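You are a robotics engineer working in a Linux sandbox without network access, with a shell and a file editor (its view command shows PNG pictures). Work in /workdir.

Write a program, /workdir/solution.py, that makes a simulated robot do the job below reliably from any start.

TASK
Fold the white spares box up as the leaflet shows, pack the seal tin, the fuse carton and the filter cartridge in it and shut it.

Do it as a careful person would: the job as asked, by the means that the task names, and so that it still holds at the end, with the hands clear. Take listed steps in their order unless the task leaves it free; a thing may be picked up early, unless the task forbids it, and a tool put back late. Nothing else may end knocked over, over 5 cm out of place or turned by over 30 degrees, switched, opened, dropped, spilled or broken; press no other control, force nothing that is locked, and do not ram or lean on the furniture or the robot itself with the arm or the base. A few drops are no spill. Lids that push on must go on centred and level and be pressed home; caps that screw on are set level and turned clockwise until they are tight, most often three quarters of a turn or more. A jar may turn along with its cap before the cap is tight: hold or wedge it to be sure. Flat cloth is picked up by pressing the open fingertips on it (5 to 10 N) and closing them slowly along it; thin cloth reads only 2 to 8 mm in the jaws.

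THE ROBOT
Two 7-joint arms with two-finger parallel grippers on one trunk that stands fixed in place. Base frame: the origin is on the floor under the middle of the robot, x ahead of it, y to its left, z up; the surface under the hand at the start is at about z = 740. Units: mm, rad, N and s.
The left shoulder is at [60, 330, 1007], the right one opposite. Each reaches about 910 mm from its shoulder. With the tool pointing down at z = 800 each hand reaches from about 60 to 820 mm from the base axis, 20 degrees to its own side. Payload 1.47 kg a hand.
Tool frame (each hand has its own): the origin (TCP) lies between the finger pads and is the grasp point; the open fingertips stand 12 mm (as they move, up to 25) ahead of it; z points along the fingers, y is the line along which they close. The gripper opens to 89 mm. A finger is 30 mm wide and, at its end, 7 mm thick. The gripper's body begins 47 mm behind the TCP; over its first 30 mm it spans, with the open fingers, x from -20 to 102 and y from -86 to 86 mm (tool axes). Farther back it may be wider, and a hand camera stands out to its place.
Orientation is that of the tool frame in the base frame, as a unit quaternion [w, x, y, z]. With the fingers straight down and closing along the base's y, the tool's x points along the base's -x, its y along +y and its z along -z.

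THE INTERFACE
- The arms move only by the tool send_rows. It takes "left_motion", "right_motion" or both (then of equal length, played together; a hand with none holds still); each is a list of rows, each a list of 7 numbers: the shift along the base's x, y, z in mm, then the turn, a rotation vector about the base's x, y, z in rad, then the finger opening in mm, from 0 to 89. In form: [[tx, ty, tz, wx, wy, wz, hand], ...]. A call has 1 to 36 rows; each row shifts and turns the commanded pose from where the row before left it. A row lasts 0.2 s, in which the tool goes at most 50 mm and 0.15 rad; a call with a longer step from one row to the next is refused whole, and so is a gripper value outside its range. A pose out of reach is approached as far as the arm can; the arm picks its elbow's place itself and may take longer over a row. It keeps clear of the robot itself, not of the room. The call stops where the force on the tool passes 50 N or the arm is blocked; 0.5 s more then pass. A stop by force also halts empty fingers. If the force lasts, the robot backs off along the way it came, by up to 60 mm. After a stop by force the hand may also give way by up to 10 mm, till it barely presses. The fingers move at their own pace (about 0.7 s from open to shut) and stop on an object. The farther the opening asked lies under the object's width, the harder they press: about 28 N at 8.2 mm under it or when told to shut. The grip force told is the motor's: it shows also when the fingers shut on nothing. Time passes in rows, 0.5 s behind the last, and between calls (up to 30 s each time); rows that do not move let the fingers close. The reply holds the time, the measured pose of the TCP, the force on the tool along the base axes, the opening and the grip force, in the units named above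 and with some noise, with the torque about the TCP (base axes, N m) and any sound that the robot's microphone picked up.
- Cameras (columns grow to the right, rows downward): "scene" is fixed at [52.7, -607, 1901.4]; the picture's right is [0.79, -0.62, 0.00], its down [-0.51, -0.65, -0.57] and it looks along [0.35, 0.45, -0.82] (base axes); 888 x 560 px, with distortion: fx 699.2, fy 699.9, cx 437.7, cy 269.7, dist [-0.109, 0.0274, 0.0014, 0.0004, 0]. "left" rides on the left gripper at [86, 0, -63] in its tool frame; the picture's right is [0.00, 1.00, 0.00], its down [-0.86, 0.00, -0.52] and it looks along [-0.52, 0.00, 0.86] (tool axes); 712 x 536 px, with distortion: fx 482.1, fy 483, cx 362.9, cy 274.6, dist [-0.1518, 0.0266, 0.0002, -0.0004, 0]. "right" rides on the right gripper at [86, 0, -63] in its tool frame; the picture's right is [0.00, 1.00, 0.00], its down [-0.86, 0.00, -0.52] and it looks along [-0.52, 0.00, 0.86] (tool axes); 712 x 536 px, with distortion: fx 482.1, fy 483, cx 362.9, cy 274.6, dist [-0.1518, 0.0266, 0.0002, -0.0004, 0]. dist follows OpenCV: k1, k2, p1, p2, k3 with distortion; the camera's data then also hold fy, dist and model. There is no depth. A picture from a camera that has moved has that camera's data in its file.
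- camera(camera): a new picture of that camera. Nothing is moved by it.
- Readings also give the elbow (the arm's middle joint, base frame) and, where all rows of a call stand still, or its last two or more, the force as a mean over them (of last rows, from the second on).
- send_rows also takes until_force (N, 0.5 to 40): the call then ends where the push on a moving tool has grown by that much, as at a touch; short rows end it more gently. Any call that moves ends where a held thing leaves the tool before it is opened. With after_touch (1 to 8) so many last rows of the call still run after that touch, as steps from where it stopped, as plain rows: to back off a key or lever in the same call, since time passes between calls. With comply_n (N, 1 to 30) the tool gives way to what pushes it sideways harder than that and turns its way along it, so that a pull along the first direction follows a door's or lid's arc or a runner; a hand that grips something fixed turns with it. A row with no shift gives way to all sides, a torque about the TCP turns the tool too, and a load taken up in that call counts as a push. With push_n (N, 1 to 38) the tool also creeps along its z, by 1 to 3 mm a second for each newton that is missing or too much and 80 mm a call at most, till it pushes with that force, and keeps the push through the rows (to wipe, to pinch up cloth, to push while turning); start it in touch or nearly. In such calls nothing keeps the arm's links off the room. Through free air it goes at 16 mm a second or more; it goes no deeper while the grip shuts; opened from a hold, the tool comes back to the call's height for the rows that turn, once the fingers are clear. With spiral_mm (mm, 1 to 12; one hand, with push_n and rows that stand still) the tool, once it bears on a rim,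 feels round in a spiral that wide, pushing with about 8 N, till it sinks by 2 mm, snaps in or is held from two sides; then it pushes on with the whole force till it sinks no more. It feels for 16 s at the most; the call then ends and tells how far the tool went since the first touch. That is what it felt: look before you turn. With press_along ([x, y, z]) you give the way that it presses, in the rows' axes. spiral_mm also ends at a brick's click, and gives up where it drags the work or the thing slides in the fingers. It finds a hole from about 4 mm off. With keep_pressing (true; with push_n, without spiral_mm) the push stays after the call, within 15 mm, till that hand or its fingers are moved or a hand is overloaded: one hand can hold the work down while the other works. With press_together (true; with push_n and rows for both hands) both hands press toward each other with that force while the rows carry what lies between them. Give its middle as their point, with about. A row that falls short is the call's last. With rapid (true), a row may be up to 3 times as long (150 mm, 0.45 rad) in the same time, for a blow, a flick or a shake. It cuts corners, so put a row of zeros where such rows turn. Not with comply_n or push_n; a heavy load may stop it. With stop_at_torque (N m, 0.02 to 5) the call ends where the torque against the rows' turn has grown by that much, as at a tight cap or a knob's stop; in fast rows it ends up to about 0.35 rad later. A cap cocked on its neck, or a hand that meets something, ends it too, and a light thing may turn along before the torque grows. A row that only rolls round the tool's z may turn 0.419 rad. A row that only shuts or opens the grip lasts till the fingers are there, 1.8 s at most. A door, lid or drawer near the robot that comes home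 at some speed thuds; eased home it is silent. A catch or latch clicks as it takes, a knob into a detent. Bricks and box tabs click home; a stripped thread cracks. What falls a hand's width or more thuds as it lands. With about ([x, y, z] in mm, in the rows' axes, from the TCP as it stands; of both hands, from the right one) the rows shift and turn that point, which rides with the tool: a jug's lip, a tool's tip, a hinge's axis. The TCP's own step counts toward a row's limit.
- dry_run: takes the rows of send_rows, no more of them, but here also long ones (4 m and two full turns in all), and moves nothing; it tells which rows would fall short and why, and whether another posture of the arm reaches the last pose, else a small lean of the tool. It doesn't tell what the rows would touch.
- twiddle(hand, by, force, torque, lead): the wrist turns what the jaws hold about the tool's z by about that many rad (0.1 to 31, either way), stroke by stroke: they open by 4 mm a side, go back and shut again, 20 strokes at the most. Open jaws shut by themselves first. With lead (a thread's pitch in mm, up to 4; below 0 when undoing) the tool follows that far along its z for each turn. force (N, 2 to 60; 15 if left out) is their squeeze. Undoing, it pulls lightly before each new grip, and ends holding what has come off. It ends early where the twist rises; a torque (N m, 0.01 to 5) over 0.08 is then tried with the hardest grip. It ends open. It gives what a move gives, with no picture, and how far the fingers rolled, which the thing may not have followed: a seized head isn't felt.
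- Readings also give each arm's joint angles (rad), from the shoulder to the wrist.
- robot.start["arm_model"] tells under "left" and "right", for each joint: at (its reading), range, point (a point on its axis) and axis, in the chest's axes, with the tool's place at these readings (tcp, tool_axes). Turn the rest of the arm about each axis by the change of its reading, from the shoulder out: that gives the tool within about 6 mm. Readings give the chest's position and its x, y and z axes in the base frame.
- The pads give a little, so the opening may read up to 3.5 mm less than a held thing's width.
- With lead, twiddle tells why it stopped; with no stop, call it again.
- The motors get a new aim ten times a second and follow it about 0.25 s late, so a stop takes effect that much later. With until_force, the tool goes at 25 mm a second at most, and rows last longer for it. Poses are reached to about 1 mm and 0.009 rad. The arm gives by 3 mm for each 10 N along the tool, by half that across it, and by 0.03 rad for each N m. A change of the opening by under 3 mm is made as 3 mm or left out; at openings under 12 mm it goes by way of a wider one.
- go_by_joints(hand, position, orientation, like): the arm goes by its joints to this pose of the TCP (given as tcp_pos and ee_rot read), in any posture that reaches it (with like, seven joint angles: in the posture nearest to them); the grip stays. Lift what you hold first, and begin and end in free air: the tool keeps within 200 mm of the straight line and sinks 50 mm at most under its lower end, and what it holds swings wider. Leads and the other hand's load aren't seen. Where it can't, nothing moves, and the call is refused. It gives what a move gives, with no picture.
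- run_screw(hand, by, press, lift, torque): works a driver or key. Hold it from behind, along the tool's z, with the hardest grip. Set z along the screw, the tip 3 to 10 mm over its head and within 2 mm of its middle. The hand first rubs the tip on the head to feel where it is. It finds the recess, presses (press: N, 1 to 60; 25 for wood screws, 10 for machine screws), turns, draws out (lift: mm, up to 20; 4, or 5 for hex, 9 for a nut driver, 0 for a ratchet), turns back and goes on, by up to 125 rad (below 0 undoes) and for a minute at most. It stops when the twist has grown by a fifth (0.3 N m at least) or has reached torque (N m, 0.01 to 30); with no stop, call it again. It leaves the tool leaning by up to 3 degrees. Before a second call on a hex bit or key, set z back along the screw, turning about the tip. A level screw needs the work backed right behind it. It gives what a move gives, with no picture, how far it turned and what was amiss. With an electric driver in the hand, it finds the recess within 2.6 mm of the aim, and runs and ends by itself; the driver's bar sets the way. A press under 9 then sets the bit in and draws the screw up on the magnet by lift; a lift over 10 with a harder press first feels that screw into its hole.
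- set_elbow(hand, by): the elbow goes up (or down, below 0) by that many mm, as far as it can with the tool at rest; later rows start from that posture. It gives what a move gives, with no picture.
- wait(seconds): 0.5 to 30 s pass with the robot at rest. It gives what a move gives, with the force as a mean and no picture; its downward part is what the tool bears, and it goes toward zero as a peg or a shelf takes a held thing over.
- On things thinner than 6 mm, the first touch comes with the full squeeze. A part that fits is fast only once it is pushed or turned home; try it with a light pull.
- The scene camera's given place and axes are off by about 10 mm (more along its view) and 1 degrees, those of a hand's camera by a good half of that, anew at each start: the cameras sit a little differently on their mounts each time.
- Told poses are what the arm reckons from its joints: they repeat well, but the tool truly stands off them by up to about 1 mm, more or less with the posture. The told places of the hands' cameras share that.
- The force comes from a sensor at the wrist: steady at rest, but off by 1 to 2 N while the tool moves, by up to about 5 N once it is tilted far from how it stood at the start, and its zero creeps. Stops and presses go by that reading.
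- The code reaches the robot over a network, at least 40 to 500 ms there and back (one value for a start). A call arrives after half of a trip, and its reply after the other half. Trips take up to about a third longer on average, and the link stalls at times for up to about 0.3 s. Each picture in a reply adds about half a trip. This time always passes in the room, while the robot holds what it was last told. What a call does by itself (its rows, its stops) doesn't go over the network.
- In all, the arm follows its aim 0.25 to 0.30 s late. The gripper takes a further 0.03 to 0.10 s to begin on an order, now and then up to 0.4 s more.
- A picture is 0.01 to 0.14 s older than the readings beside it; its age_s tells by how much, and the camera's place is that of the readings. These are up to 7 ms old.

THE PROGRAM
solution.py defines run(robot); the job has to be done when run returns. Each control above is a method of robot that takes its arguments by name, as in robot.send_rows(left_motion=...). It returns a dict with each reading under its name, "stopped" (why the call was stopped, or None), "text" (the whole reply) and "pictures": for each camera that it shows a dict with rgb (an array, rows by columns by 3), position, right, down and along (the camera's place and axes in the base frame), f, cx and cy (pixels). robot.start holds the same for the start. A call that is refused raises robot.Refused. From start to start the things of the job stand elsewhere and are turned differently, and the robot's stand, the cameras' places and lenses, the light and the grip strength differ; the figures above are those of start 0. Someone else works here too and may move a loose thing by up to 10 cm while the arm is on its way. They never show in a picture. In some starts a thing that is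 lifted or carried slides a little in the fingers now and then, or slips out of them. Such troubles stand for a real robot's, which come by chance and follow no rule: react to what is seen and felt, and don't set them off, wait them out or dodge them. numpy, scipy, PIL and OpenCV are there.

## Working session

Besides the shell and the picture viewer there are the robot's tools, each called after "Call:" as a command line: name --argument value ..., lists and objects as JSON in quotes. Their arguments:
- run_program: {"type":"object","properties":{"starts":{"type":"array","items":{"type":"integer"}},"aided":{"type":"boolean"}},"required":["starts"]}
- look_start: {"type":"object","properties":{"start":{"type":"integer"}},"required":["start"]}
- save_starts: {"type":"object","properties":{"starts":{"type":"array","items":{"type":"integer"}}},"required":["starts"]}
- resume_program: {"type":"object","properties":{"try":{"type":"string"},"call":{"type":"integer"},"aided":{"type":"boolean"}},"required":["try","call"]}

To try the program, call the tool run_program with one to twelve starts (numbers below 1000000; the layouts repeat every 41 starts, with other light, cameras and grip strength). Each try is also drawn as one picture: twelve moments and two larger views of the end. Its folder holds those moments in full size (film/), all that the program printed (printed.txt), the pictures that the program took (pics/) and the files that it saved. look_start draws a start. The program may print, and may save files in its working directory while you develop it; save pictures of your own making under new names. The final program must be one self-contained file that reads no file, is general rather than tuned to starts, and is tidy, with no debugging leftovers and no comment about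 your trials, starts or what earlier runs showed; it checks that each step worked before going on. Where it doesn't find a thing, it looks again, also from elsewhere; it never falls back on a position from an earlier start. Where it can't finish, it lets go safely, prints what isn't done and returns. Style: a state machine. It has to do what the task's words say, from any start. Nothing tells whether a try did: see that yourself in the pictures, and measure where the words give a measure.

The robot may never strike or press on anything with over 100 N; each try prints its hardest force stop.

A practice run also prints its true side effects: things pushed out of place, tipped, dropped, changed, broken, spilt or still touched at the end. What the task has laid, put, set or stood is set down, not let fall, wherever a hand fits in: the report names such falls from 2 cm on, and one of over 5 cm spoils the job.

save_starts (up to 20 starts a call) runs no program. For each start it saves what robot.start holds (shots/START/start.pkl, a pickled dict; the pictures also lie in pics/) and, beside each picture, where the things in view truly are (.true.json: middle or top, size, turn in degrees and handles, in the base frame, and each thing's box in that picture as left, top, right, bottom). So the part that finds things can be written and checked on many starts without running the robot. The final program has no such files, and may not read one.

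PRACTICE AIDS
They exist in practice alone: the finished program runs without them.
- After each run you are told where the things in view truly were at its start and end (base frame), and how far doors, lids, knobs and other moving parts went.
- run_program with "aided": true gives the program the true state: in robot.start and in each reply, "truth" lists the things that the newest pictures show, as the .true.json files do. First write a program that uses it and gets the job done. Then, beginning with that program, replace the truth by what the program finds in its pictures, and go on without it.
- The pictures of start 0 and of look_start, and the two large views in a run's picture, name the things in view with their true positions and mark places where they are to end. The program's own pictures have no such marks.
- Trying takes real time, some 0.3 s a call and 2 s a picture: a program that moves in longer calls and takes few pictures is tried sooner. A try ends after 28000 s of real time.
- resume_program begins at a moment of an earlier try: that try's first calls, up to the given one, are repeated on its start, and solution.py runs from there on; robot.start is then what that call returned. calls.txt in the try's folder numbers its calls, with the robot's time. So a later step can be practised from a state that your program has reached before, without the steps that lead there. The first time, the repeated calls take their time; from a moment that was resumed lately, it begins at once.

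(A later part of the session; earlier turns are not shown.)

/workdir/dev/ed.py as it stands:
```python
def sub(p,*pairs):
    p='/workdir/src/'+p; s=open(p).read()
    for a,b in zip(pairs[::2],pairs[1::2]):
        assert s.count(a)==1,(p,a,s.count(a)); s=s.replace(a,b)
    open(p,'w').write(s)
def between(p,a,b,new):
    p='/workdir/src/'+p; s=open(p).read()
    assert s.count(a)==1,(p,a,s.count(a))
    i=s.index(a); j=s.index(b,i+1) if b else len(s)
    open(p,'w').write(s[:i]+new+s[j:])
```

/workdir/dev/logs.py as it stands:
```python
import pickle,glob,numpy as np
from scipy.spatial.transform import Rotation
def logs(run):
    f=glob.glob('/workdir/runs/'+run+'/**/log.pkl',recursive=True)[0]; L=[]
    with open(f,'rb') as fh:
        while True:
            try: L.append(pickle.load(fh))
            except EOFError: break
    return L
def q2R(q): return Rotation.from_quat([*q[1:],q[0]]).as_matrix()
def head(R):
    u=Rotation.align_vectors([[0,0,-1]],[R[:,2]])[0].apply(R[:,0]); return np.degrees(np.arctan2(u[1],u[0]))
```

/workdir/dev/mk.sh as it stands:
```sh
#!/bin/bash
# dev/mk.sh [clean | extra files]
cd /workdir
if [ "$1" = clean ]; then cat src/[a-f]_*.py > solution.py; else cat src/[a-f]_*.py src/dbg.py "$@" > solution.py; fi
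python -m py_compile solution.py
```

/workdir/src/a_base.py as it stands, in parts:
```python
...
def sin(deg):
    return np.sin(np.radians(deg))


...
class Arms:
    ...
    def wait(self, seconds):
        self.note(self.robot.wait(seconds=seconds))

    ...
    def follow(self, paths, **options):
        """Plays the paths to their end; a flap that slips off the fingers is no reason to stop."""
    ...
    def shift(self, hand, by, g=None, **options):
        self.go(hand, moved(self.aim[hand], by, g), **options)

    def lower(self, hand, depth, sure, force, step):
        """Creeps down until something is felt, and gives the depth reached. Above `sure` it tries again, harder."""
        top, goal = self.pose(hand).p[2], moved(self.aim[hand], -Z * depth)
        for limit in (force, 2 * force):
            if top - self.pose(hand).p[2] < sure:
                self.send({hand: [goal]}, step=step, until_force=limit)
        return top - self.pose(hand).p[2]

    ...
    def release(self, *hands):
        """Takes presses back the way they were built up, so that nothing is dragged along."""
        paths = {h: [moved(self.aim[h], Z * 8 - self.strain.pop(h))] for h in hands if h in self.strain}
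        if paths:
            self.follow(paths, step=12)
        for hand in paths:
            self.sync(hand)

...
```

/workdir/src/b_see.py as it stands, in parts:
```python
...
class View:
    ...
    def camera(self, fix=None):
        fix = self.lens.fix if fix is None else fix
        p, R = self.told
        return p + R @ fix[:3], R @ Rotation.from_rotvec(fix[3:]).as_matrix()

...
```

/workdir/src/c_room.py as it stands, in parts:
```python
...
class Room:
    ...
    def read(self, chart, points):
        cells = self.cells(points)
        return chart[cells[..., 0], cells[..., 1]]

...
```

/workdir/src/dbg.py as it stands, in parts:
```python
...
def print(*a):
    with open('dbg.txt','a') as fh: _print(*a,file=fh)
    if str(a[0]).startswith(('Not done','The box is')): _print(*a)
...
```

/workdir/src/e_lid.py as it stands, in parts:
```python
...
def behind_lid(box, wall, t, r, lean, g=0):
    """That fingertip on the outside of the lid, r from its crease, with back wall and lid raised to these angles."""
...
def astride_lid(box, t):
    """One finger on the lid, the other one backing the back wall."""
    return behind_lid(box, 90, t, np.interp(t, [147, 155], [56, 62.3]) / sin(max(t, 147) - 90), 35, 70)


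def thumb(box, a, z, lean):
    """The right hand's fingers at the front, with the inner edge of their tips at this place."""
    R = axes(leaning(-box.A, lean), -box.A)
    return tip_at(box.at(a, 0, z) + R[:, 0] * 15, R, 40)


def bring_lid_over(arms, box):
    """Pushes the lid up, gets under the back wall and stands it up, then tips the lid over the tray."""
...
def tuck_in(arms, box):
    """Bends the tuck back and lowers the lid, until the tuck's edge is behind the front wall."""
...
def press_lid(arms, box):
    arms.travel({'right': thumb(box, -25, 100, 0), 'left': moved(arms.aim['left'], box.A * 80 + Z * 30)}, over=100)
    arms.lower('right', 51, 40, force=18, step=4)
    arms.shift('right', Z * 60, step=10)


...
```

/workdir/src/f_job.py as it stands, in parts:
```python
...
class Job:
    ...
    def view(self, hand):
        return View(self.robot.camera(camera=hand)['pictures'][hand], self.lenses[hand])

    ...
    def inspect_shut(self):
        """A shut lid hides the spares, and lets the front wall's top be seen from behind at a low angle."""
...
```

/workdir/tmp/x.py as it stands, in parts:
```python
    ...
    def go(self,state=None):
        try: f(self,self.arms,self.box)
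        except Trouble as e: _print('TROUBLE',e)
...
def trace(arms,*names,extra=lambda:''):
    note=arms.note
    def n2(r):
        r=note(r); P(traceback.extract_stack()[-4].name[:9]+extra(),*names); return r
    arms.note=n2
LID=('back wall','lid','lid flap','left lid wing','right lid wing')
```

```bash
cd /workdir && cat > tmp/t.py <<'E'
import sys; sys.path.insert(0,'/workdir/dev')
from logs import *
run=sys.argv[1]; a,b=int(sys.argv[2]),int(sys.argv[3])
for n,name,kw,r in logs(run):
    if a<=n<=b and name!='camera':
        bx=r['box']; R=Rotation.from_euler('z',bx[2],degrees=True).as_matrix(); o=np.array([*bx[:2],740])
        s='%d '%n
        for t in r.get('truth',[]):
            if t['name'] in ['white spares box '+k for k in('lid','lid flap','back wall','left lid wing')]+['white spares box']:
                s+=' %s %s %s|'%(t['name'][17:],np.round((np.array(t['centre'])-o)@R,0).tolist(),t.get('now',t.get('tilt')))
        print(s)
        h='left'; w=r[h+'_width']; Q=q2R(r[h+'_ee_rot']); print('    L tcp',np.round((r[h+'_tcp_pos']-o)@R,1),'z',np.round(Q[:,2]@R,2),'y',np.round(Q[:,1]@R,2),w, r['time_s'])
E
python tmp/t.py 057_start4 5 12; python - <<'E'
import sys; sys.path.insert(0,'/workdir/dev')
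from logs import *
for n,name,kw,r in logs('057_start4'):
    if n==10:
        print([k for k in r]); 
        for t in r['truth']:
            if 'lid' in t['name']: print(t)
E
```

```text
5   [1.0, -1.0, 2.0] 0| lid flap [238.0, 0.0, 82.0] 49.2| lid [174.0, -0.0, 40.0] 2.5| left lid wing [169.0, 78.0, 59.0] 88.4|
    L tcp [290.4  -0.3  82.5] z [-0.71  0.01 -0.71] y [-0.71  0.01  0.71] 0.0 642.4
6   [1.0, -2.0, 3.0] 1| lid flap [90.0, -1.0, 189.0] 49.3| lid [96.0, -1.0, 113.0] 14.0| left lid wing [76.0, 77.0, 118.0] 88.4|
    L tcp [124.    0.6 160.2] z [-0.71  0.   -0.71] y [-0.71  0.    0.71] 0.0 647.2
7   [1.0, -2.0, 2.0] 0| back wall [86.0, -1.0, 20.0] 46.5| lid [139.0, -1.0, 89.0] 8.1| left lid wing [124.0, 77.0, 103.0] 88.4|
    L tcp [146.4   0.7  26.2] z [-0.74 -0.   -0.67] y [-0.67 -0.    0.74] 0.0 649.9
8   [1.0, -2.0, 3.0] 1| back wall [68.0, -2.0, 30.0] 87.6| lid [64.0, -2.0, 117.0] 5.3| left lid wing [44.0, 76.0, 118.0] 88.4|
    L tcp [90.7  0.4 50.4] z [-0.74 -0.01 -0.67] y [-0.67 -0.    0.74] 0.0 653.1
9   [1.0, -2.0, 4.0] 2| lid [33.0, -2.0, 109.0] 29.6| back wall [67.0, -2.0, 32.0] 90.5| left lid wing [14.0, 76.0, 102.0] 88.4|
    L tcp [72.8 -0.3 89.1] z [-0.57 -0.01 -0.82] y [-0.82 -0.01  0.57] 71.2 655.9
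10   [1.0, -2.0, 3.0] 1| lid [26.0, -2.0, 101.0] 39.9| back wall [67.0, -2.0, 30.0] 90.5| lid flap [-36.0, -3.0, 147.0] 49.0| left lid wing [9.0, 76.0, 91.0] 88.4|
    L tcp [58.9 -0.2 84.4] z [-0.57 -0.01 -0.82] y [-0.82 -0.    0.57] 72.0 657.1
11   [-12.0, -2.0, 1.0] 0| lid [18.0, -2.0, 103.0] 34.7| back wall [54.0, -2.0, 27.0] 90.5| lid flap [-38.0, -3.0, 155.0] 48.9| left lid wing [-0.0, 76.0, 94.0] 88.4|
    L tcp [57.6  0.1 83.9] z [-0.57 -0.01 -0.82] y [-0.82 -0.    0.57] 71.5 658.1
12   [-74.0, -2.0, 1.0] 0| lid [10.0, -2.0, 111.0] 21.0| back wall [2.0, -2.0, 26.0] 69.4| left lid wing [-9.0, 76.0, 114.0] 88.4|
    L tcp [57.7  0.3 83.7] z [-0.57 -0.01 -0.82] y [-0.82 -0.    0.57] 70.0 659.1
['stopped', 'time_s', 'left_tcp_pos', 'left_ee_rot', 'left_wrist_force', 'left_moment', 'left_width', 'left_gripper_force', 'left_joint angles', 'left_elbow', 'right_tcp_pos', 'right_ee_rot', 'right_wrist_force', 'right_still pressing with', 'right_moment', 'right_width', 'right_gripper_force', 'right_joint angles', 'right_elbow', "left joints allow a turn about the tool's z of", 'chest position', 'chest axes', 'truth', 'stack', 'box']
{'name': 'white spares box lid', 'centre': [460.0, 18.0, 841.0], 'moves': 'turns', 'axis': [1.0, 0.0, 0.0], 'pivot': [460.0, 59.0, 795.0], 'now': 39.9, 'shut_open': [90.0, 0.0]}
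{'name': 'white spares box lid flap', 'centre': [460.0, -44.0, 887.0], 'handles': [[460.0, -58.0, 887.0]], 'moves': 'turns', 'axis': [1.0, 0.0, 0.0], 'pivot': [460.0, -23.0, 887.0], 'now': 49.0, 'shut_open': [90.0, 0.0]}
{'name': 'white spares box left lid wing', 'centre': [382.0, 2.0, 831.0], 'handles': [[382.0, -18.0, 829.0]], 'moves': 'turns', 'axis': [0.0, -0.66, 0.75], 'pivot': [383.0, 18.0, 841.0], 'now': 88.4, 'shut_open': [90.0, 0.0]}
```

```bash
cd /workdir && tail -32 runs/057_start4/calls.txt | cut -c1-120 | head -16; cat dev/res.py; cat > tmp/e.py <<'E'
@only
def e(self,arms,box):
    trace(arms,*LID)
    for c in ('right','left','scene'): self.robot.camera(camera=c)
    arms.wait(3)
E
X="tmp/x.py tmp/e.py" python dev/res.py 052_start4 355 close_lid
```

```text
351 628.0 s send_rows
352 629.2 s send_rows
353 630.6 s send_rows
354 631.8 s send_rows
355 632.8 s send_rows
356 637.1 s send_rows
357 638.1 s send_rows
358 640.0 s send_rows
359 641.2 s send_rows
360 642.4 s send_rows
361 647.2 s send_rows
362 649.9 s send_rows
363 653.1 s send_rows
364 655.9 s send_rows
365 657.1 s send_rows
366 658.1 s send_rows
# dev/res.py RUN CALL STATE [python lines run on job] : builds a solution.py that resumes RUN after CALL in STATE
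import sys,base64,zlib,os,subprocess
exec(open('/workdir/dev/rv.py').read())
run,n,st=sys.argv[1],int(sys.argv[2]),sys.argv[3]
S=state(run,n); f='/workdir/runs/%s/room.pkl'%run
if os.path.exists(f): R=pickle.load(open(f,'rb'))
else:
    s0=state(run,13); r=Room(views(run,*[c[0] for c in cams(run) if c[0]<=13]),Place(*s0['box'])); R=(np.packbits(r.open),r.edge,s0['spares'])
def plain(x):
    if isinstance(x,dict): return {k:plain(v) for k,v in x.items()}
    if isinstance(x,(list,tuple)): return [plain(v) for v in x]
    if isinstance(x,np.ndarray): return x.tolist()
    if isinstance(x,np.generic): return x.item()
    return x
blob=base64.b64encode(zlib.compress(bytes(R[0]))).decode()
open('/workdir/tmp/resume.py','w').write('''
import base64,zlib
def run(robot):
    global JOB
    job=JOB=Job(spy(robot)); S=%r; R=%r
    for h,(fix,gain) in S['lens'].items(): job.lenses[h].fix,job.lenses[h].gain=vec(*fix),vec(*gain)
    job.box=Place(*S['box']); job.spares={n:Place(*p) for n,p in S['spares'].items()}; job.undone=S['undone']
    job.arms.heard=S.get('heard','click' if 'folding the box' not in job.undone else '')
    r=job.room=Room.__new__(Room); r.level=grid(vec(560,0,TABLE),720,4); r.edge=R[0]
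    r.open=np.unpackbits(np.frombuffer(zlib.decompress(base64.b64decode(%r)),np.uint8))[:361*361].reshape(361,361)>0
    r.measure({n:Place(*p) for n,p in R[1].items()})
    with open('room.pkl','wb') as fh: pickle.dump((np.packbits(r.open),r.edge,R[1]),fh)
    %s
    job.run(%r)
'''%(plain(S),plain(R[1:]),blob,'; '.join(sys.argv[4:]) or 'pass',st))
subprocess.run(['/workdir/dev/mk.sh','tmp/resume.py',*os.environ.get('X','').split()])
```

Call:
resume_program --try "057_start4" --call 365 --aided true

```text
start 4: the program ran to its end; ended at 661 s after 4 calls; force stops 0; side effects: spares box front is still touched; spares box roll is still touched; spares box lid is still touched; picture: runs/058_start4/film.png
truly, at the start (base frame, mm): white spares box middle [507.0, 108.0, 741.0], turned -108.0 degrees; seal tin middle [595.0, -245.0, 750.0], turned -118.0 degrees; white spares box inside top [508.0, 108.0, 743.0], turned -108.0 degrees; fuse carton middle [344.0, -96.0, 750.0], turned 85.0 degrees; filter cartridge middle [460.0, -141.0, 750.0], turned -129.0 degrees; white spares box right front ear middle [385.0, 35.0, 741.0], turned to -0.0 degrees (shut 90.0, open 0.0); white spares box wall top middle [391.0, 146.0, 741.0], turned to -0.0 degrees (shut 90.0, open 0.0); white spares box front wall middle [419.0, 137.0, 741.0], turned to -0.0 degrees (shut 90.0, open 0.0); white spares box inner wall middle [364.0, 155.0, 741.0], turned to -0.0 degrees (shut 90.0, open 0.0); white spares box right side middle [473.0, 6.0, 741.0], turned to -0.0 degrees (shut 90.0, open 0.0); white spares box left front ear middle [452.0, 239.0, 741.0], turned to -0.0 degrees (shut 90.0, open 0.0); white spares box right back ear middle [561.0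, -22.0, 741.0], turned to 0.0 degrees (shut 90.0, open 0.0); white spares box left side middle [540.0, 210.0, 741.0], turned to -0.0 degrees (shut 90.0, open 0.0); white spares box back wall middle [594.0, 80.0, 741.0], turned to -0.0 degrees (shut 90.0, open 0.0); white spares box right lid wing middle [650.0, -39.0, 741.0], turned to 0.0 degrees (shut 90.0, open 0.0); box leaflet middle [821.0, -294.0, 873.0], turned -90.0 degrees
truly, at the end (base frame, mm): white spares box middle [460.0, -7.0, 743.0], turned 0.0 degrees; seal tin middle [427.0, -18.0, 754.0], turned -18.0 degrees; fuse carton middle [460.0, 27.0, 755.0], turned 179.0 degrees; white spares box wall top middle [460.0, -70.0, 793.0], turned to 79.2 degrees (shut 90.0, open 0.0); white spares box lid middle [460.0, 18.0, 841.0], turned to 40.3 degrees (shut 90.0, open 0.0); white spares box front wall middle [460.0, -73.0, 767.0], turned to 90.5 degrees (shut 90.0, open 0.0); white spares box inner wall middle [460.0, -66.0, 769.0], turned to 99.9 degrees (shut 90.0, open 0.0); white spares box back wall middle [460.0, 59.0, 769.0], turned to 90.5 degrees (shut 90.0, open 0.0); white spares box right front ear middle [513.0, -70.0, 768.0], turned to 90.7 degrees (shut 90.0, open 0.0); white spares box left back ear middle [406.0, 56.0, 770.0], turned to 90.1 degrees (shut 90.0, open 0.0); white spares box right back ear middle [513.0, 56.0, 770.0], turned to 90.1 degrees (shut 90.0, open 0.0); white spares box right lid wing middle [537.0, 1.0, 830.0], turned to 89.4 degrees (shut 90.0, open 0.0); white spares box left side middle [378.0, -7.0, 768.0], turned to 88.7 degrees (shut 90.0, open 0.0); white spares box right side middle [542.0, -7.0, 768.0], turned to 88.7 degrees (shut 90.0, open 0.0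); worn seal middle [562.0, 338.0, 745.0], turned 90.0 degrees; box leaflet middle [821.0, -294.0, 873.0], turned -90.0 degrees
truly, parts that move: white spares box right front ear turns from 90 (shut) to 0 (open) degrees: -0 at the start, -0 to 90.7 on the way, 90.7 at the end; white spares box wall top turns from 90 (shut) to 0 (open) degrees: -0 at the start, -0 to 79.2 on the way, 79.2 at the end; white spares box front wall turns from 90 (shut) to 0 (open) degrees: -0 at the start, -0 to 90.5 on the way, 90.5 at the end; white spares box inner wall turns from 90 (shut) to 0 (open) degrees: -0 at the start, -0 to 100.3 on the way, 99.9 at the end; white spares box right side turns from 90 (shut) to 0 (open) degrees: -0 at the start, -0 to 89.5 on the way, 88.7 at the end; white spares box left front ear turns from 90 (shut) to 0 (open) degrees: -0 at the start, -0 to 90.8 on the way, 90.8 at the end; white spares box right back ear turns from 90 (shut) to 0 (open) degrees: 0 at the start, 0 to 90.1 on the way, 90.1 at the end; white spares box left side turns from 90 (shut) to 0 (open) degrees: -0 at the start, -0 to 88.8 on the way, 88.7 at the end
```

```bash
cd /workdir && ls runs/058_start4/pics; python - <<'E'
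import cv2,glob,numpy as np
fs=sorted(glob.glob('/workdir/runs/058_start4/pics/*.png'))
print(fs)
ims={f.split('_')[-1][:-4]:cv2.imread(f) for f in fs}
cv2.imwrite('/workdir/tmp/a.png',np.hstack([ims['right'],ims['left']]))
E
```

```text
416_right.json
416_right.png
417_left.json
417_left.png
418_scene.json
418_scene.png
['/workdir/runs/058_start4/pics/416_right.png', '/workdir/runs/058_start4/pics/417_left.png', '/workdir/runs/058_start4/pics/418_scene.png']
```

View /workdir/tmp/a.png

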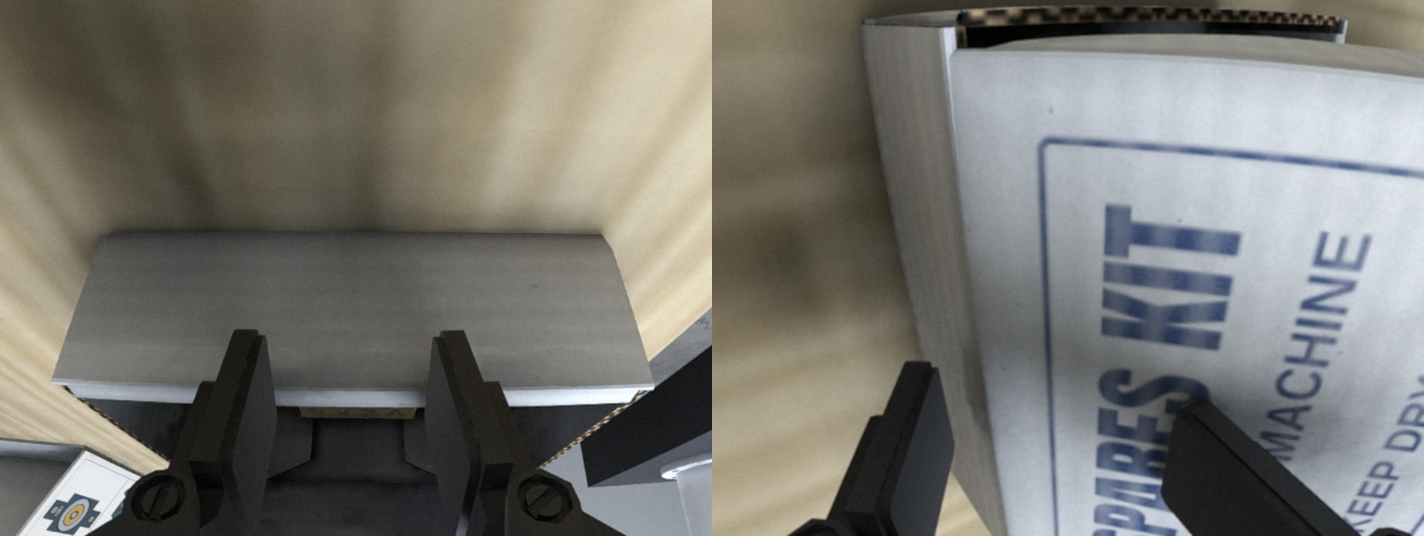

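```bash
cd /workdir && python - <<'E'
exec(open('/workdir/dev/ed.py').read())
between('e_lid.py','def astride_lid','def thumb','''def astride_lid(box, t, g=70):
    """One finger on the lid, the other one backing the back wall."""
    return behind_lid(box, 90, t, np.interp(t, [147, 155], [56, 62.3]) / sin(t - 90), 35, g)


''')
between('e_lid.py','    tip = [(90, 2, 45, 0)','def tuck_in','''    tip = [(90, 2, 45), (94, 20, 45), (102, 40, 45), (117, 52, 42), (132, 62, 38), (147, 69, 35)]
    arms.go('left', *(behind_lid(box, 90, *p) for p in tip), step=8)
    arms.go('left', *(astride_lid(box, 147, g) for g in (0, 25, 50, 70)), step=4)


''')
E
cat > tmp/e.py <<'E'
@only
def e(self,arms,box):
    trace(arms,*LID)
    bring_lid_over(arms,box); self.view('left'); tuck_in(arms,box); press_lid(arms,box)
    self.inspect_shut(); arms.wait(5)
E
X="tmp/x.py tmp/e.py" python dev/res.py 052_start4 355 close_lid; sed -n '/^def astride_lid/,/^def press_lid/p' src/e_lid.py
```

```text
def astride_lid(box, t, g=70):
    """One finger on the lid, the other one backing the back wall."""
    return behind_lid(box, 90, t, np.interp(t, [147, 155], [56, 62.3]) / sin(t - 90), 35, g)


def thumb(box, a, z, lean):
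    """The right hand's fingers at the front, with the inner edge of their tips at this place."""
    R = axes(leaning(-box.A, lean), -box.A)
    return tip_at(box.at(a, 0, z) + R[:, 0] * 15, R, 40)


def bring_lid_over(arms, box):
    """Pushes the lid up, gets under the back wall and stands it up, then tips the lid over the tray."""
    arms.travel({'right': thumb(box, -58, 78, 25), 'left': stick(box, 268, 70, 45)}, over=190)
    hold(arms, 'right', 22)
    rise = [(20, 24, 102), (25, 35, 100), (30, 45, 102), (38, 60, 104), (46, 75, 105), (53, 88, 106)]
    arms.go('left', stick(box, 240, 48, 45), *(behind_lid(box, *p, 45) for p in rise), step=15)
    arms.go('left', *(stick(box, a, z, 48) for a, z in [(120, 115), (126, 60), (124, 16)]), step=15)
    arms.go('left', *(stick(box, 68 + 40 * cos(t), 40 * sin(t), 48) for t in (24, 35, 50, 65, 80, 91)), step=7)
    tip = [(90, 2, 45), (94, 20, 45), (102, 40, 45), (117, 52, 42), (132, 62, 38), (147, 69, 35)]
    arms.go('left', *(behind_lid(box, 90, *p) for p in tip), step=8)
    arms.go('left', *(astride_lid(box, 147, g) for g in (0, 25, 50, 70)), step=4)


def tuck_in(arms, box):
    """Bends the tuck back and lowers the lid, until the tuck's edge is behind the front wall."""
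    arms.release('right')
    arms.go('right', thumb(box, -100, 80, 22), thumb(box, -108, 115, 12), step=20)
    arms.go('left', astride_lid(box, 150), astride_lid(box, 155), step=8)
    bend = [(-76, 115), (-66.5, 95), (-62, 88), (-55, 83), (-47, 80), (-40, 79)]
    arms.go('right', *(thumb(box, *p, 12) for p in bend), step=8)
    arms.follow({'left': [astride_lid(box, t) for t in (159, 163, 167)],
                 'right': [thumb(box, *p, 12) for p in [(-41, 71), (-42, 63), (-43, 57)]]}, step=4)
    arms.go('right', thumb(box, -62, 60, 12), thumb(box, -85, 62, 12), step=10)
    arms.shift('left', Z * 45 + box.A * 15, step=10)


def press_lid(arms, box):
```

Call:
resume_program --try "052_start4" --call 355 --aided true

```text
start 4: the program ran to its end; ended at 693 s after 29 calls; force stops 0; side effects: none; picture: runs/059_start4/film.png
truly, at the start (base frame, mm): white spares box middle [507.0, 108.0, 741.0], turned -108.0 degrees; seal tin middle [595.0, -245.0, 750.0], turned -118.0 degrees; white spares box inside top [508.0, 108.0, 743.0], turned -108.0 degrees; fuse carton middle [344.0, -96.0, 750.0], turned 85.0 degrees; filter cartridge middle [460.0, -141.0, 750.0], turned -129.0 degrees; white spares box right front ear middle [385.0, 35.0, 741.0], turned to -0.0 degrees (shut 90.0, open 0.0); white spares box wall top middle [391.0, 146.0, 741.0], turned to -0.0 degrees (shut 90.0, open 0.0); white spares box front wall middle [419.0, 137.0, 741.0], turned to -0.0 degrees (shut 90.0, open 0.0); white spares box inner wall middle [364.0, 155.0, 741.0], turned to -0.0 degrees (shut 90.0, open 0.0); white spares box right side middle [473.0, 6.0, 741.0], turned to -0.0 degrees (shut 90.0, open 0.0); white spares box left front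 ear middle [452.0, 239.0, 741.0], turned to -0.0 degrees (shut 90.0, open 0.0); white spares box right back ear middle [561.0, -22.0, 741.0], turned to 0.0 degrees (shut 90.0, open 0.0); white spares box left side middle [540.0, 210.0, 741.0], turned to -0.0 degrees (shut 90.0, open 0.0); white spares box back wall middle [594.0, 80.0, 741.0], turned to -0.0 degrees (shut 90.0, open 0.0); white spares box right lid wing middle [650.0, -39.0, 741.0], turned to 0.0 degrees (shut 90.0, open 0.0); box leaflet middle [821.0, -294.0, 873.0], turned -90.0 degrees
truly, at the end (base frame, mm): white spares box middle [459.0, -15.0, 741.0], turned 0.0 degrees; seal tin middle [427.0, -26.0, 753.0], turned -19.0 degrees; white spares box inside top [459.0, -14.0, 743.0], turned 0.0 degrees; fuse carton middle [460.0, 20.0, 753.0], turned 179.0 degrees; filter cartridge middle [495.0, -29.0, 753.0], turned -40.0 degrees; white spares box lid flap middle [460.0, 56.0, 911.0], turned to 65.1 degrees (shut 90.0, open 0.0); white spares box lid middle [460.0, 80.0, 842.0], turned to 43.8 degrees (shut 90.0, open 0.0); white spares box left lid wing middle [383.0, 61.0, 844.0], turned to 88.3 degrees (shut 90.0, open 0.0); white spares box right lid wing middle [537.0, 60.0, 844.0], turned to 89.3 degrees (shut 90.0, open 0.0); white spares box left back ear middle [406.0, 50.0, 768.0], turned to 86.1 degrees (shut 90.0, open 0.0); white spares box back wall middle [460.0, 68.0, 761.0], turned to 50.2 degrees (shut 90.0, open 0.0); white spares box right back ear middle [514.0, 49.0, 768.0], turned to 86.1 degrees (shut 90.0, open 0.0); white spares box left side middle [377.0, -15.0, 767.0], turned to 88.7 degrees (shut 90.0, open 0.0); white spares box wall top middle [459.0, -79.0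, 793.0], turned to 79.1 degrees (shut 90.0, open 0.0); white spares box inner wall middle [459.0, -75.0, 769.0], turned to 100.0 degrees (shut 90.0, open 0.0); white spares box right side middle [542.0, -16.0, 767.0], turned to 88.7 degrees (shut 90.0, open 0.0)
truly, parts that move: white spares box right front ear turns from 90 (shut) to 0 (open) degrees: -0 at the start, -0 to 90.6 on the way, 89.6 at the end; white spares box wall top turns from 90 (shut) to 0 (open) degrees: -0 at the start, -0 to 79.1 on the way, 79.1 at the end; white spares box front wall turns from 90 (shut) to 0 (open) degrees: -0 at the start, -0 to 90.5 on the way, 89.5 at the end; white spares box inner wall turns from 90 (shut) to 0 (open) degrees: -0 at the start, -0 to 100.3 on the way, 100 at the end; white spares box right side turns from 90 (shut) to 0 (open) degrees: -0 at the start, -0 to 89.5 on the way, 88.7 at the end; white spares box left front ear turns from 90 (shut) to 0 (open) degrees: -0 at the start, -0 to 90.8 on the way, 90.3 at the end; white spares box right back ear turns from 90 (shut) to 0 (open) degrees: 0 at the start, 0 to 90 on the way, 86.1 at the end; white spares box left side turns from 90 (shut) to 0 (open) degrees: -0 at the start, -0 to 88.8 on the way, 88.7 at the end
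```

```bash
cd /workdir && cut -c1-200 runs/059_start4/dbg.txt | sed 's/LLW=[0-9.]* RLW=[0-9.]*//' | tail -n +6
```

```text
#6 go L=13.7 LF=49.3  |l 107.7,-0.1,143.5 f=1,-1,-0 w0.0 |r -71.5,-1.2,50.8 f=-2,1,21 w42.0 box 0.5,-1.2,0.6 tilt 2 
#7 go BW=46.5 L=7.9 LF=49.3  |l 128.7,0.2,11.0 f=1,-0,-0 w0.0 |r -71.2,-1.2,50.5 f=-2,1,20 w41.5 box 0.5,-1.2,0.6 tilt 0 
#8 go BW=86.6 L=5.1 LF=49.3  |l 72.5,-0.3,34.7 f=3,-0,-1 w0.0 |r -71.8,-1.2,50.3 f=-3,2,22 w42.0 box 0.5,-1.2,0.6 tilt 1 
#9 go BW=90.5 L=56.2 LF=49.0  |l 15.3,0.2,88.2 f=2,-1,2 w0.0 |r -71.0,-1.5,50.3 f=-1,1,21 w42.0 box 0.5,-2.2,0.6 tilt 0 
#10 go BW=90.4 L=55.9 LF=48.9  |l 45.3,0.8,67.3 f=0,0,2 w70.8 |r -71.1,-1.5,50.3 f=-1,1,21 w42.0 box 0.5,-2.2,0.6 tilt 0 
#12 release BW=90.5 L=56.1 LF=48.9  |l 45.5,0.8,66.8 f=1,-0,2 w70.8 |r -71.9,-0.5,57.8 f=0,-0,-1 w39.6 box 0.5,-2.2,0.6 tilt 0 
#13 release BW=90.3 L=53.7 LF=44.4  |l 46.9,-0.4,68.9 f=3,0,4 w70.8 |r -68.7,-5.8,72.7 f=-2,1,-1 w40.0 box 0.5,-3.2,0.6 tilt 0 
#14 go BW=90.5 L=55.2 LF=42.2  |l 45.7,0.4,67.1 f=1,-0,2 w70.8 |r -122.0,0.5,112.4 f=0,-0,-1 w39.6 box -0.5,-3.2,0.6 tilt 0 
#15 go BW=90.5 L=62.7 LF=42.2  |l 39.0,0.4,59.9 f=1,-0,2 w70.3 |r -121.7,0.4,112.1 f=0,-0,-1 w39.6 box -2.5,-3.2,0.6 tilt 0 
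#16 go BW=84.9 L=71.1 LF=119.5  |l 41.3,0.5,59.4 f=3,-0,0 w71.2 |r -54.8,0.4,76.8 f=-4,-0,1 w40.0 box 0.5,-3.2,0.6 tilt 0 
#17 tuck_in BW=86.0 L=78.0 LF=118.2  |l 40.6,-1.1,49.2 f=4,0,6 w71.2 |r -58.1,-0.0,56.1 f=-5,-0,4 w40.0 box 0.5,-3.2,-0.4 tilt 0 
#18 go BW=88.1 L=78.3 LF=95.9  |l 38.5,0.2,46.5 f=1,-1,3 w70.0 |r -85.4,0.2,57.4 f=0,-0,-1 w39.6 box -0.5,-2.2,-0.4 tilt 0 
#19 go BW=87.6 L=79.0 LF=95.2  |l 38.7,0.4,46.5 f=1,0,2 w70.0 |r -100.2,0.4,58.4 f=0,0,-1 w39.6 box -1.5,-1.2,-0.4 tilt 0 
#20 go BW=73.6 L=56.4 LF=65.1  |l 53.6,0.5,91.7 f=1,1,1 w69.6 |r -100.2,0.2,58.4 f=0,-0,-1 w39.6 box -7.5,-1.3,0.6 tilt 0 
#21 travel BW=50.2 L=43.8 LF=65.1  |l 133.6,0.3,121.1 f=0,-0,0 w69.6 |r -39.7,0.2,99.8 f=-0,-0,-1 w39.6 box -7.5,-1.3,0.6 tilt 0 
#22 press_lid BW=50.2 L=43.8 LF=65.1  |l 133.1,0.3,121.1 f=0,0,0 w69.6 |r -39.7,-0.1,49.1 f=-0,0,-0 w39.6 box -7.5,-1.3,0.6 tilt 0 
#23 go BW=50.2 L=43.8 LF=65.1  |l 133.1,0.2,121.0 f=0,-0,0 w69.6 |r -40.2,-0.1,109.4 f=0,-0,-1 w39.6 box -7.5,-1.3,0.6 tilt 0 
#24 travel BW=50.2 L=43.8 LF=65.1  |l 147.6,34.7,208.8 f=0,-0,0 w87.6 |r -37.3,35.2,291.9 f=0,-0,-1 w88.8 box -7.5,-1.3,0.6 tilt 0 
#25 inspect_s BW=50.2 L=43.8 LF=65.1  |l 147.8,35.3,207.7 f=0,0,0 w87.6 |r -37.4,34.9,292.1 f=0,-0,-1 w88.8 box -7.5,-1.3,0.6 tilt 0 
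#26 inspect_s BW=50.2 L=43.8 LF=65.1  |l 148.0,35.2,207.7 f=0,0,0 w87.6 |r -37.0,34.6,291.3 f=0,-0,-1 w88.8 box -7.5,-1.3,0.6 tilt 0 
front 0.0 1.0 0.9459459459459459
inspect_shut #28 t686 err 1,1,-0.6 BW=50 FW=90 IW=100 LBE=86 LFE=90 LLW=88 LS=89 lid=44 LF=65 RBE=86 RFE=90 RLW=89 RS=89 WT=79 @459,-15,90
#29 go BW=50.2 L=43.8 LF=65.1  |l 154.7,37.9,207.7 f=0,-0,0 w87.6 |r -30.2,37.2,291.3 f=0,-0,-1 w88.8 box -0.7,1.4,0.6 tilt 0 
```

```bash
cd /workdir && ls -d runs/04[0-9]* && cut -c1-220 runs/044*/printed.txt | tail -32; grep -n "leaflet\|tuck" notes* 2>/dev/null | head; ls; ls tmp | head -80
```

```text
runs/040_start0
runs/041_start0
runs/042_start0
runs/043_start0
runs/044_start0
runs/045_start0
runs/045_start1
runs/045_start10
runs/045_start11
runs/045_start2
runs/045_start3
runs/045_start4
runs/045_start5
runs/045_start6
runs/045_start7
runs/045_start8
runs/045_start9
runs/046_start11
runs/046_start22
runs/047_start0
runs/047_start2
runs/047_start8
runs/048_start0
runs/048_start8
runs/049_start0
runs/049_start8
hold #6 t438 |r e=0.0,0.0,0.0 f=0.4,0.0,18.0 w=41.0 | FW=90 IW=94 LFE=90 LS=89 lid=5 LF=49 RFE=90 RLW=91 RS=89 WT=85 @451,20,90
MARK 6
under #7 t440 |l e=0.6,-0.3,0.2 f=1.4,-1.8,1.5 w=0.0 |r e=0.0,0.0,-0.1 f=-0.3,0.1,19.7 w=41.0 | LLW=90 lid=9 LF=53 WT=86
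lid90 #8 t444 |l e=-0.1,0.3,1.0 f=-0.2,-0.4,0.3 w=0.0 |r e=-0.5,0.3,-0.1 f=-0.1,0.2,19.7 w=41.0 | lid=38 LF=49 @452,20,90 TILT1
lid106 #9 t447 |l e=0.9,0.2,1.1 f=-0.2,-1.0,1.2 w=69.8 |r e=-0.1,0.4,-0.1 f=0.1,0.0,19.8 w=41.0 | BW=77 IW=93 LBE=89 lid=37 RBE=89
lid132 #10 t448 |l e=0.3,0.2,0.9 f=0.3,-0.2,1.3 w=69.8 |r e=-0.1,0.4,-0.1 f=0.2,0.0,19.8 w=41.0 | BW=90 LBE=90 lid=40 LF=49 RBE=90
   STOP 11 stopped in row 2 (right hand): the held thing left the tool; the commanded pose is now the
left #13 t453 |l e=0.7,-0.3,1.3 f=-0.3,-0.9,1.7 w=70.6 |r e=0.3,0.1,0.6 f=0.5,-0.4,0.5 w=39.8 | FW=89 LS=89 lid=38 RLW=91 RS=89 @452,18,90
lid155 #14 t455 |l e=1.0,-0.2,2.2 f=0.0,-1.4,1.8 w=70.6 |r e=0.3,-0.1,0.5 f=0.5,-0.4,0.6 w=39.8 | IW=93 lid=61 @452,16,90
MARK 14
push(-66.5, 95) #17 t459 |l e=1.3,0.1,0.7 f=-0.8,-0.9,0.3 w=69.8 |r e=-0.3,-0.2,0.2 f=0.1,-1.0,1.5 w=39.8 | FW=89 lid=64 LF=58 RFE=90 @452,18,90
push(-62, 88) #18 t460 |l e=1.5,-0.3,1.0 f=-0.1,-1.1,0.3 w=70.6 |r e=0.2,0.4,-0.3 f=-1.1,-0.0,1.8 w=39.8 | BW=89 lid=67 LF=67 RLW=90 @452,22,90
push(-55, 83) #19 t461 |l e=1.6,-0.7,1.0 f=2.2,-0.6,0.7 w=71.0 |r e=-0.4,-0.1,-0.1 f=-2.2,0.4,1.9 w=39.8 | BW=88 LBE=89 lid=68 LF=84 RBE=89 @452,21,90
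push(-47, 80) #20 t463 |l e=1.9,-0.9,1.0 f=3.0,-0.7,0.7 w=71.0 |r e=-0.9,-0.1,0.6 f=-3.1,-0.7,1.9 w=39.8 | BW=87 lid=69 LF=101
push(-40, 79) #21 t464 |l e=2.1,-1.0,1.0 f=3.2,-1.1,0.3 w=71.0 |r e=-1.2,-0.0,0.5 f=-3.6,-0.2,1.7 w=39.8 | BW=86 LF=116
lid159 #23 t466 |l e=1.7,-1.5,2.9 f=2.7,-0.5,3.3 w=71.0 |r e=-0.3,-0.2,1.0 f=-2.8,-0.3,2.0 w=39.8 | lid=72 LF=118
lid163 #24 t467 |l e=1.9,-1.7,3.3 f=2.6,-0.5,3.6 w=71.0 |r e=-0.2,-0.0,0.2 f=-2.6,-1.2,1.3 w=39.8 | lid=76
lid167 #25 t469 |l e=1.7,-1.6,4.8 f=3.0,0.2,6.4 w=71.4 |r e=0.3,-0.3,3.5 f=-3.1,2.2,8.3 w=40.6 | FW=90 lid=78
   STOP 26 stopped in row 4 (left hand): the held thing left the tool; the commanded pose is now the 
off #27 t471 |l e=0.7,-1.3,3.4 f=-0.5,-0.2,1.4 w=70.6 |r e=-0.2,0.4,0.1 f=0.3,-0.2,0.6 w=39.8 | FW=89 lid=79 LF=94 RS=89 @451,20,90
MARK 27
left off #30 t476 |l e=0.4,-1.4,2.8 f=-1.1,-0.7,0.5 w=69.8 |r e=-0.1,0.3,0.1 f=0.5,-0.4,0.6 w=39.8 | LS=89 @451,19,90
pressed z48.9 #33 t482 |r e=-0.4,-0.3,0.6 f=0.3,0.3,3.6 w=39.8 | BW=88 FW=90 LS=90 lid=95 LF=84 RBE=90 RS=90 @451,20,90
off #34 t484 |r e=-0.9,-0.1,-0.3 f=0.5,-0.2,0.6 w=39.8 | 
off #37 t495 |r e=-1.0,-0.1,-0.4 f=0.6,-0.3,0.3 w=39.8 | 
__pycache__
dev
old
pics
runs
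shots
solution.py
src
start0
tmp
a.png
b.png
e.py
h0.png
h1.png
h2.png
h3.png
h4.png
h5.png
h6.png
h7.png
h8.png
layouts.png
leaf.png
m.png
r009.png
r012.png
r014.png
rect000.png
rect003.png
rect006.png
resume.py
scenes0.png
scenes12.png
scenes18.png
scenes24.png
scenes6.png
t.py
t1.py
t2.py
x.py
```

```bash
cd /workdir && sed -n 1,110p src/b_see.py; python - <<'E'
exec(open('/workdir/dev/ed.py').read())
between('e_lid.py','def tuck_in','def shut_poses','''def tuck_in(arms, box):
    """Bends the tuck back and lowers the lid, until the tuck's edge is behind the front wall."""
    arms.release('right')
    arms.go('right', thumb(box, -112, 78, 25), thumb(box, -112, 115, 12), step=15)
    arms.go('left', astride_lid(box, 150), astride_lid(box, 155), step=8)
    bend = [(-76, 115), (-66.5, 95), (-62, 88), (-55, 83), (-47, 80)]
    arms.go('right', *(thumb(box, *p, 12) for p in bend), step=8)
    arms.follow({'left': [astride_lid(box, t) for t in (159, 163, 167)],
                 'right': [thumb(box, *p, 12) for p in [(-47, 72), (-48, 65), (-50, 60)]]}, step=4)
    arms.go('right', thumb(box, -62, 62, 12), thumb(box, -80, 70, 12), thumb(box, -80, 100, 12), step=10)


def press_lid(arms, box):
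    arms.go('left', astride_lid(box, 174), astride_lid(box, 180), step=4)
    arms.go('right', thumb(box, -30, 100, 5), thumb(box, -30, 72, 5), step=15)
    arms.lower('right', 24, 12, force=14, step=3)
    arms.shift('left', Z * 30 + box.A * 30, step=8)
    arms.shift('right', Z * 8, step=2)
    arms.shift('right', Z * 50, step=10)


''')
E
X="tmp/x.py tmp/e.py" python dev/res.py 052_start4 355 close_lid
```

```text
# ---------------------------------------------------------------- the box and the spares

CARD, RIM = 3.0, 51.5                   # thickness of the card, height of the walls

# One half of the box's outline, part by part: its height, and its corners as (a, l).
HALF_OUTLINE = {
    'front': (CARD, [(-171.5, 0), (-171.5, 26), (-174.5, 28), (-174.5, 60), (-171.5, 62), (-171.5, 75), (-124.5, 78)]),
    'sides': (CARD, [(-121.6, 84), (-121.6, 119), (-103, 129), (-65, 129), (-63, 131), (63, 131), (65, 129),
                     (101.5, 129), (120.4, 119), (120.4, 84)]),
    'lid': (CARD, [(124, 84), (132, 94.5), (143, 103.7), (155, 111.2), (169, 118.5), (214.5, 118.5), (230.7, 77),
                   (235, 75), (240, 71), (279.6, 59.7), (279.6, 0)]),
    'rim': (RIM, [(-68.5, 0), (-68.5, 76), (-63, 79.5), (55, 79.5)]),
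    'front top': (RIM + 1.5, [(-68.5, 0), (-68.5, 60)]),
}
FLAT = ('front', 'sides', 'lid')


def outline(parts, pitch=5):
    """Points along the outline of these parts, and the outward normals there."""
    points, normals = [], []
    for height, corners in map(HALF_OUTLINE.get, parts):
        corners = [vec(a, l, height) for a, l in corners]
        for p, q in zip(corners, corners[1:]):
            length, way = np.linalg.norm(q - p), unit(q - p)
            for s in np.arange(4, length - 3.9, pitch):
                for mirror in (vec(1, 1, 1), vec(1, -1, 1)):
                    points.append((p + way * s) * mirror)
                    normals.append(np.cross(Z, way) * mirror)
    return np.array(points), np.array(normals)


def patch(a0, a1, l0, l1, z=0, pitch=15):
    """Points that cover a level rectangle, its border included."""
    a, l = (np.linspace(u, v, int(np.ceil(abs(v - u) / pitch)) + 1) for u, v in ((a0, a1), (l0, l1)))
    return np.array([(u, v, z) for u in a for v in l])


def circle(radius, z=0, count=36):
    return np.array([(radius * cos(t), radius * sin(t), z) for t in np.arange(count) * 360 / count])


def disc(radius):
    return np.vstack([circle(radius), circle(radius * 0.7, count=24), circle(radius * 0.4, count=12)])


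# width: across the grip; body: points of its footprint; face: the corners of its coloured part;
# colour: a test of (log red/green, log blue/green); spot: its place in the box.
Spare = namedtuple('Spare', 'width round body face colour spot')
SPARES = {
    'seal tin': Spare(50, True, disc(25), circle(22.5, 20), lambda r, b: b - r > 0.3, (-14, 33)),
    'fuse carton': Spare(56, False, patch(-28, 28, -18, 18, pitch=5),
                         np.vstack([patch(-28, 28, -18, 18, z, 60) for z in (0, 20)]),
                         lambda r, b: (b < -0.45) & (abs(r - 0.1) < 0.17), (34, 0)),
    'filter cartridge': Spare(44, True, disc(22), circle(22, 20), lambda r, b: (r < -0.25) & (b < -0.05), (-14, -36)),
}


# ---------------------------------------------------------------- seeing

WOOD = vec(0.085, 0, -0.185)            # tint of the table top
CAMERA, CAMERA_TILT = vec(86, 0, -63), 31


def tint(rgb):
    """Log of each colour against the green, which light and shade leave alone."""
    level = np.log(rgb + 20)
    return level - level[..., 1:2]


def warmth(rgb):
    """About 0 on the white card and 1 on the wood."""
    t = tint(rgb)
    return (t[..., 0] - t[..., 2]) / (WOOD[0] - WOOD[2])


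def wooden(rgb):
    return (abs(warmth(rgb) - 1.1) < 0.55) & (abs(tint(rgb)[..., 0] - WOOD[0]) < 0.08) & (rgb[..., 1] > 55)


def looking(eye, target, heading=0):
    """The pose that has the hand's camera at `eye`, looking at `target`."""
    R = axes(target - eye, turn(Z, heading) @ X) @ turn(Y, CAMERA_TILT)
    return Pose(eye - R @ CAMERA, R, 89)


def looking_down(x, y, height, heading=0, tilt=0):
    """The same, for a camera over (x, y) that looks down and by `tilt` back under its hand."""
    eye = vec(x, y, TABLE + height)
    return looking(eye, eye + leaning(turn(Z, heading) @ X, tilt), heading)


def grid(middle, half, pitch):
    """A square of level points; rows run along x and columns along y."""
    steps = np.arange(-half, half + 1e-6, pitch)
    return middle + X * steps[:, None, None] + Y * steps[None, :, None]


class Lens:
    """What has been learnt about a hand's camera: how it sits on its mount, and its colour cast."""

    def __init__(self):
        self.fix, self.gain = np.zeros(6), None


class View:
    """A picture of a hand's camera. The first one of a lens has to show mostly table."""

    def __init__(self, picture, lens):
```

Call:
resume_program --try "052_start4" --call 355 --aided true

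```text
start 4: the program ran to its end; ended at 694 s after 30 calls; force stops 0; side effects: none; picture: runs/060_start4/film.png
truly, at the start (base frame, mm): white spares box middle [507.0, 108.0, 741.0], turned -108.0 degrees; seal tin middle [595.0, -245.0, 750.0], turned -118.0 degrees; white spares box inside top [508.0, 108.0, 743.0], turned -108.0 degrees; fuse carton middle [344.0, -96.0, 750.0], turned 85.0 degrees; filter cartridge middle [460.0, -141.0, 750.0], turned -129.0 degrees; white spares box right front ear middle [385.0, 35.0, 741.0], turned to -0.0 degrees (shut 90.0, open 0.0); white spares box wall top middle [391.0, 146.0, 741.0], turned to -0.0 degrees (shut 90.0, open 0.0); white spares box front wall middle [419.0, 137.0, 741.0], turned to -0.0 degrees (shut 90.0, open 0.0); white spares box inner wall middle [364.0, 155.0, 741.0], turned to -0.0 degrees (shut 90.0, open 0.0); white spares box right side middle [473.0, 6.0, 741.0], turned to -0.0 degrees (shut 90.0, open 0.0); white spares box left front ear middle [452.0, 239.0, 741.0], turned to -0.0 degrees (shut 90.0, open 0.0); white spares box right back ear middle [561.0, -22.0, 741.0], turned to 0.0 degrees (shut 90.0, open 0.0); white spares box left side middle [540.0, 210.0, 741.0], turned to -0.0 degrees (shut 90.0, open 0.0); white spares box back wall middle [594.0, 80.0, 741.0], turned to -0.0 degrees (shut 90.0, open 0.0); white spares box right lid wing middle [650.0, -39.0, 741.0], turned to 0.0 degrees (shut 90.0, open 0.0); box leaflet middle [821.0, -294.0, 873.0], turned -90.0 degrees
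truly, at the end (base frame, mm): white spares box middle [461.0, -8.0, 741.0], turned -1.0 degrees; white spares box inside top [461.0, -7.0, 743.0], turned -1.0 degrees; white spares box back wall middle [462.0, 59.0, 767.0], turned to 87.7 degrees (shut 90.0, open 0.0); white spares box lid middle [461.0, -1.0, 789.0], turned to 95.4 degrees (shut 90.0, open 0.0); white spares box left lid wing middle [383.0, -2.0, 770.0], turned to 88.4 degrees (shut 90.0, open 0.0); white spares box left side middle [379.0, -7.0, 767.0], turned to 89.8 degrees (shut 90.0, open 0.0); white spares box wall top middle [460.0, -72.0, 793.0], turned to 80.6 degrees (shut 90.0, open 0.0); white spares box right lid wing middle [538.0, -5.0, 770.0], turned to 88.8 degrees (shut 90.0, open 0.0); white spares box right side middle [542.0, -10.0, 767.0], turned to 89.8 degrees (shut 90.0, open 0.0); white spares box inner wall middle [460.0, -69.0, 768.0], turned to 99.7 degrees (shut 90.0, open 0.0); white spares box front wall middle [460.0, -75.0, 767.0], turned to 89.6 degrees (shut 90.0, open 0.0); white spares box lid flap middle [460.0, -64.0, 765.0], turned to 82.9 degrees (shut 90.0, open 0.0); worn seal middle [472.0, 338.0, 745.0], turned 90.0 degrees; worn seal middle [562.0, 338.0, 745.0], turned 90.0 degrees; knurled piston nut middle [542.0, 463.0, 872.0], turned -90.0 degrees; follower plate middle [542.0, 463.0, 858.0], turned 90.0 degrees
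truly, parts that move: white spares box right front ear turns from 90 (shut) to 0 (open) degrees: -0 at the start, -0 to 90.6 on the way, 89.6 at the end; white spares box wall top turns from 90 (shut) to 0 (open) degrees: -0 at the start, -0 to 80.6 on the way, 80.6 at the end; white spares box front wall turns from 90 (shut) to 0 (open) degrees: -0 at the start, -0 to 90.5 on the way, 89.6 at the end; white spares box inner wall turns from 90 (shut) to 0 (open) degrees: -0 at the start, -0 to 100.3 on the way, 99.7 at the end; white spares box right side turns from 90 (shut) to 0 (open) degrees: -0 at the start, -0 to 89.8 on the way, 89.8 at the end; white spares box left front ear turns from 90 (shut) to 0 (open) degrees: -0 at the start, -0 to 90.8 on the way, 90.8 at the end; white spares box right back ear turns from 90 (shut) to 0 (open) degrees: 0 at the start, 0 to 90 on the way, 89.7 at the end; white spares box left side turns from 90 (shut) to 0 (open) degrees: -0 at the start, -0 to 89.8 on the way, 89.8 at the end
```

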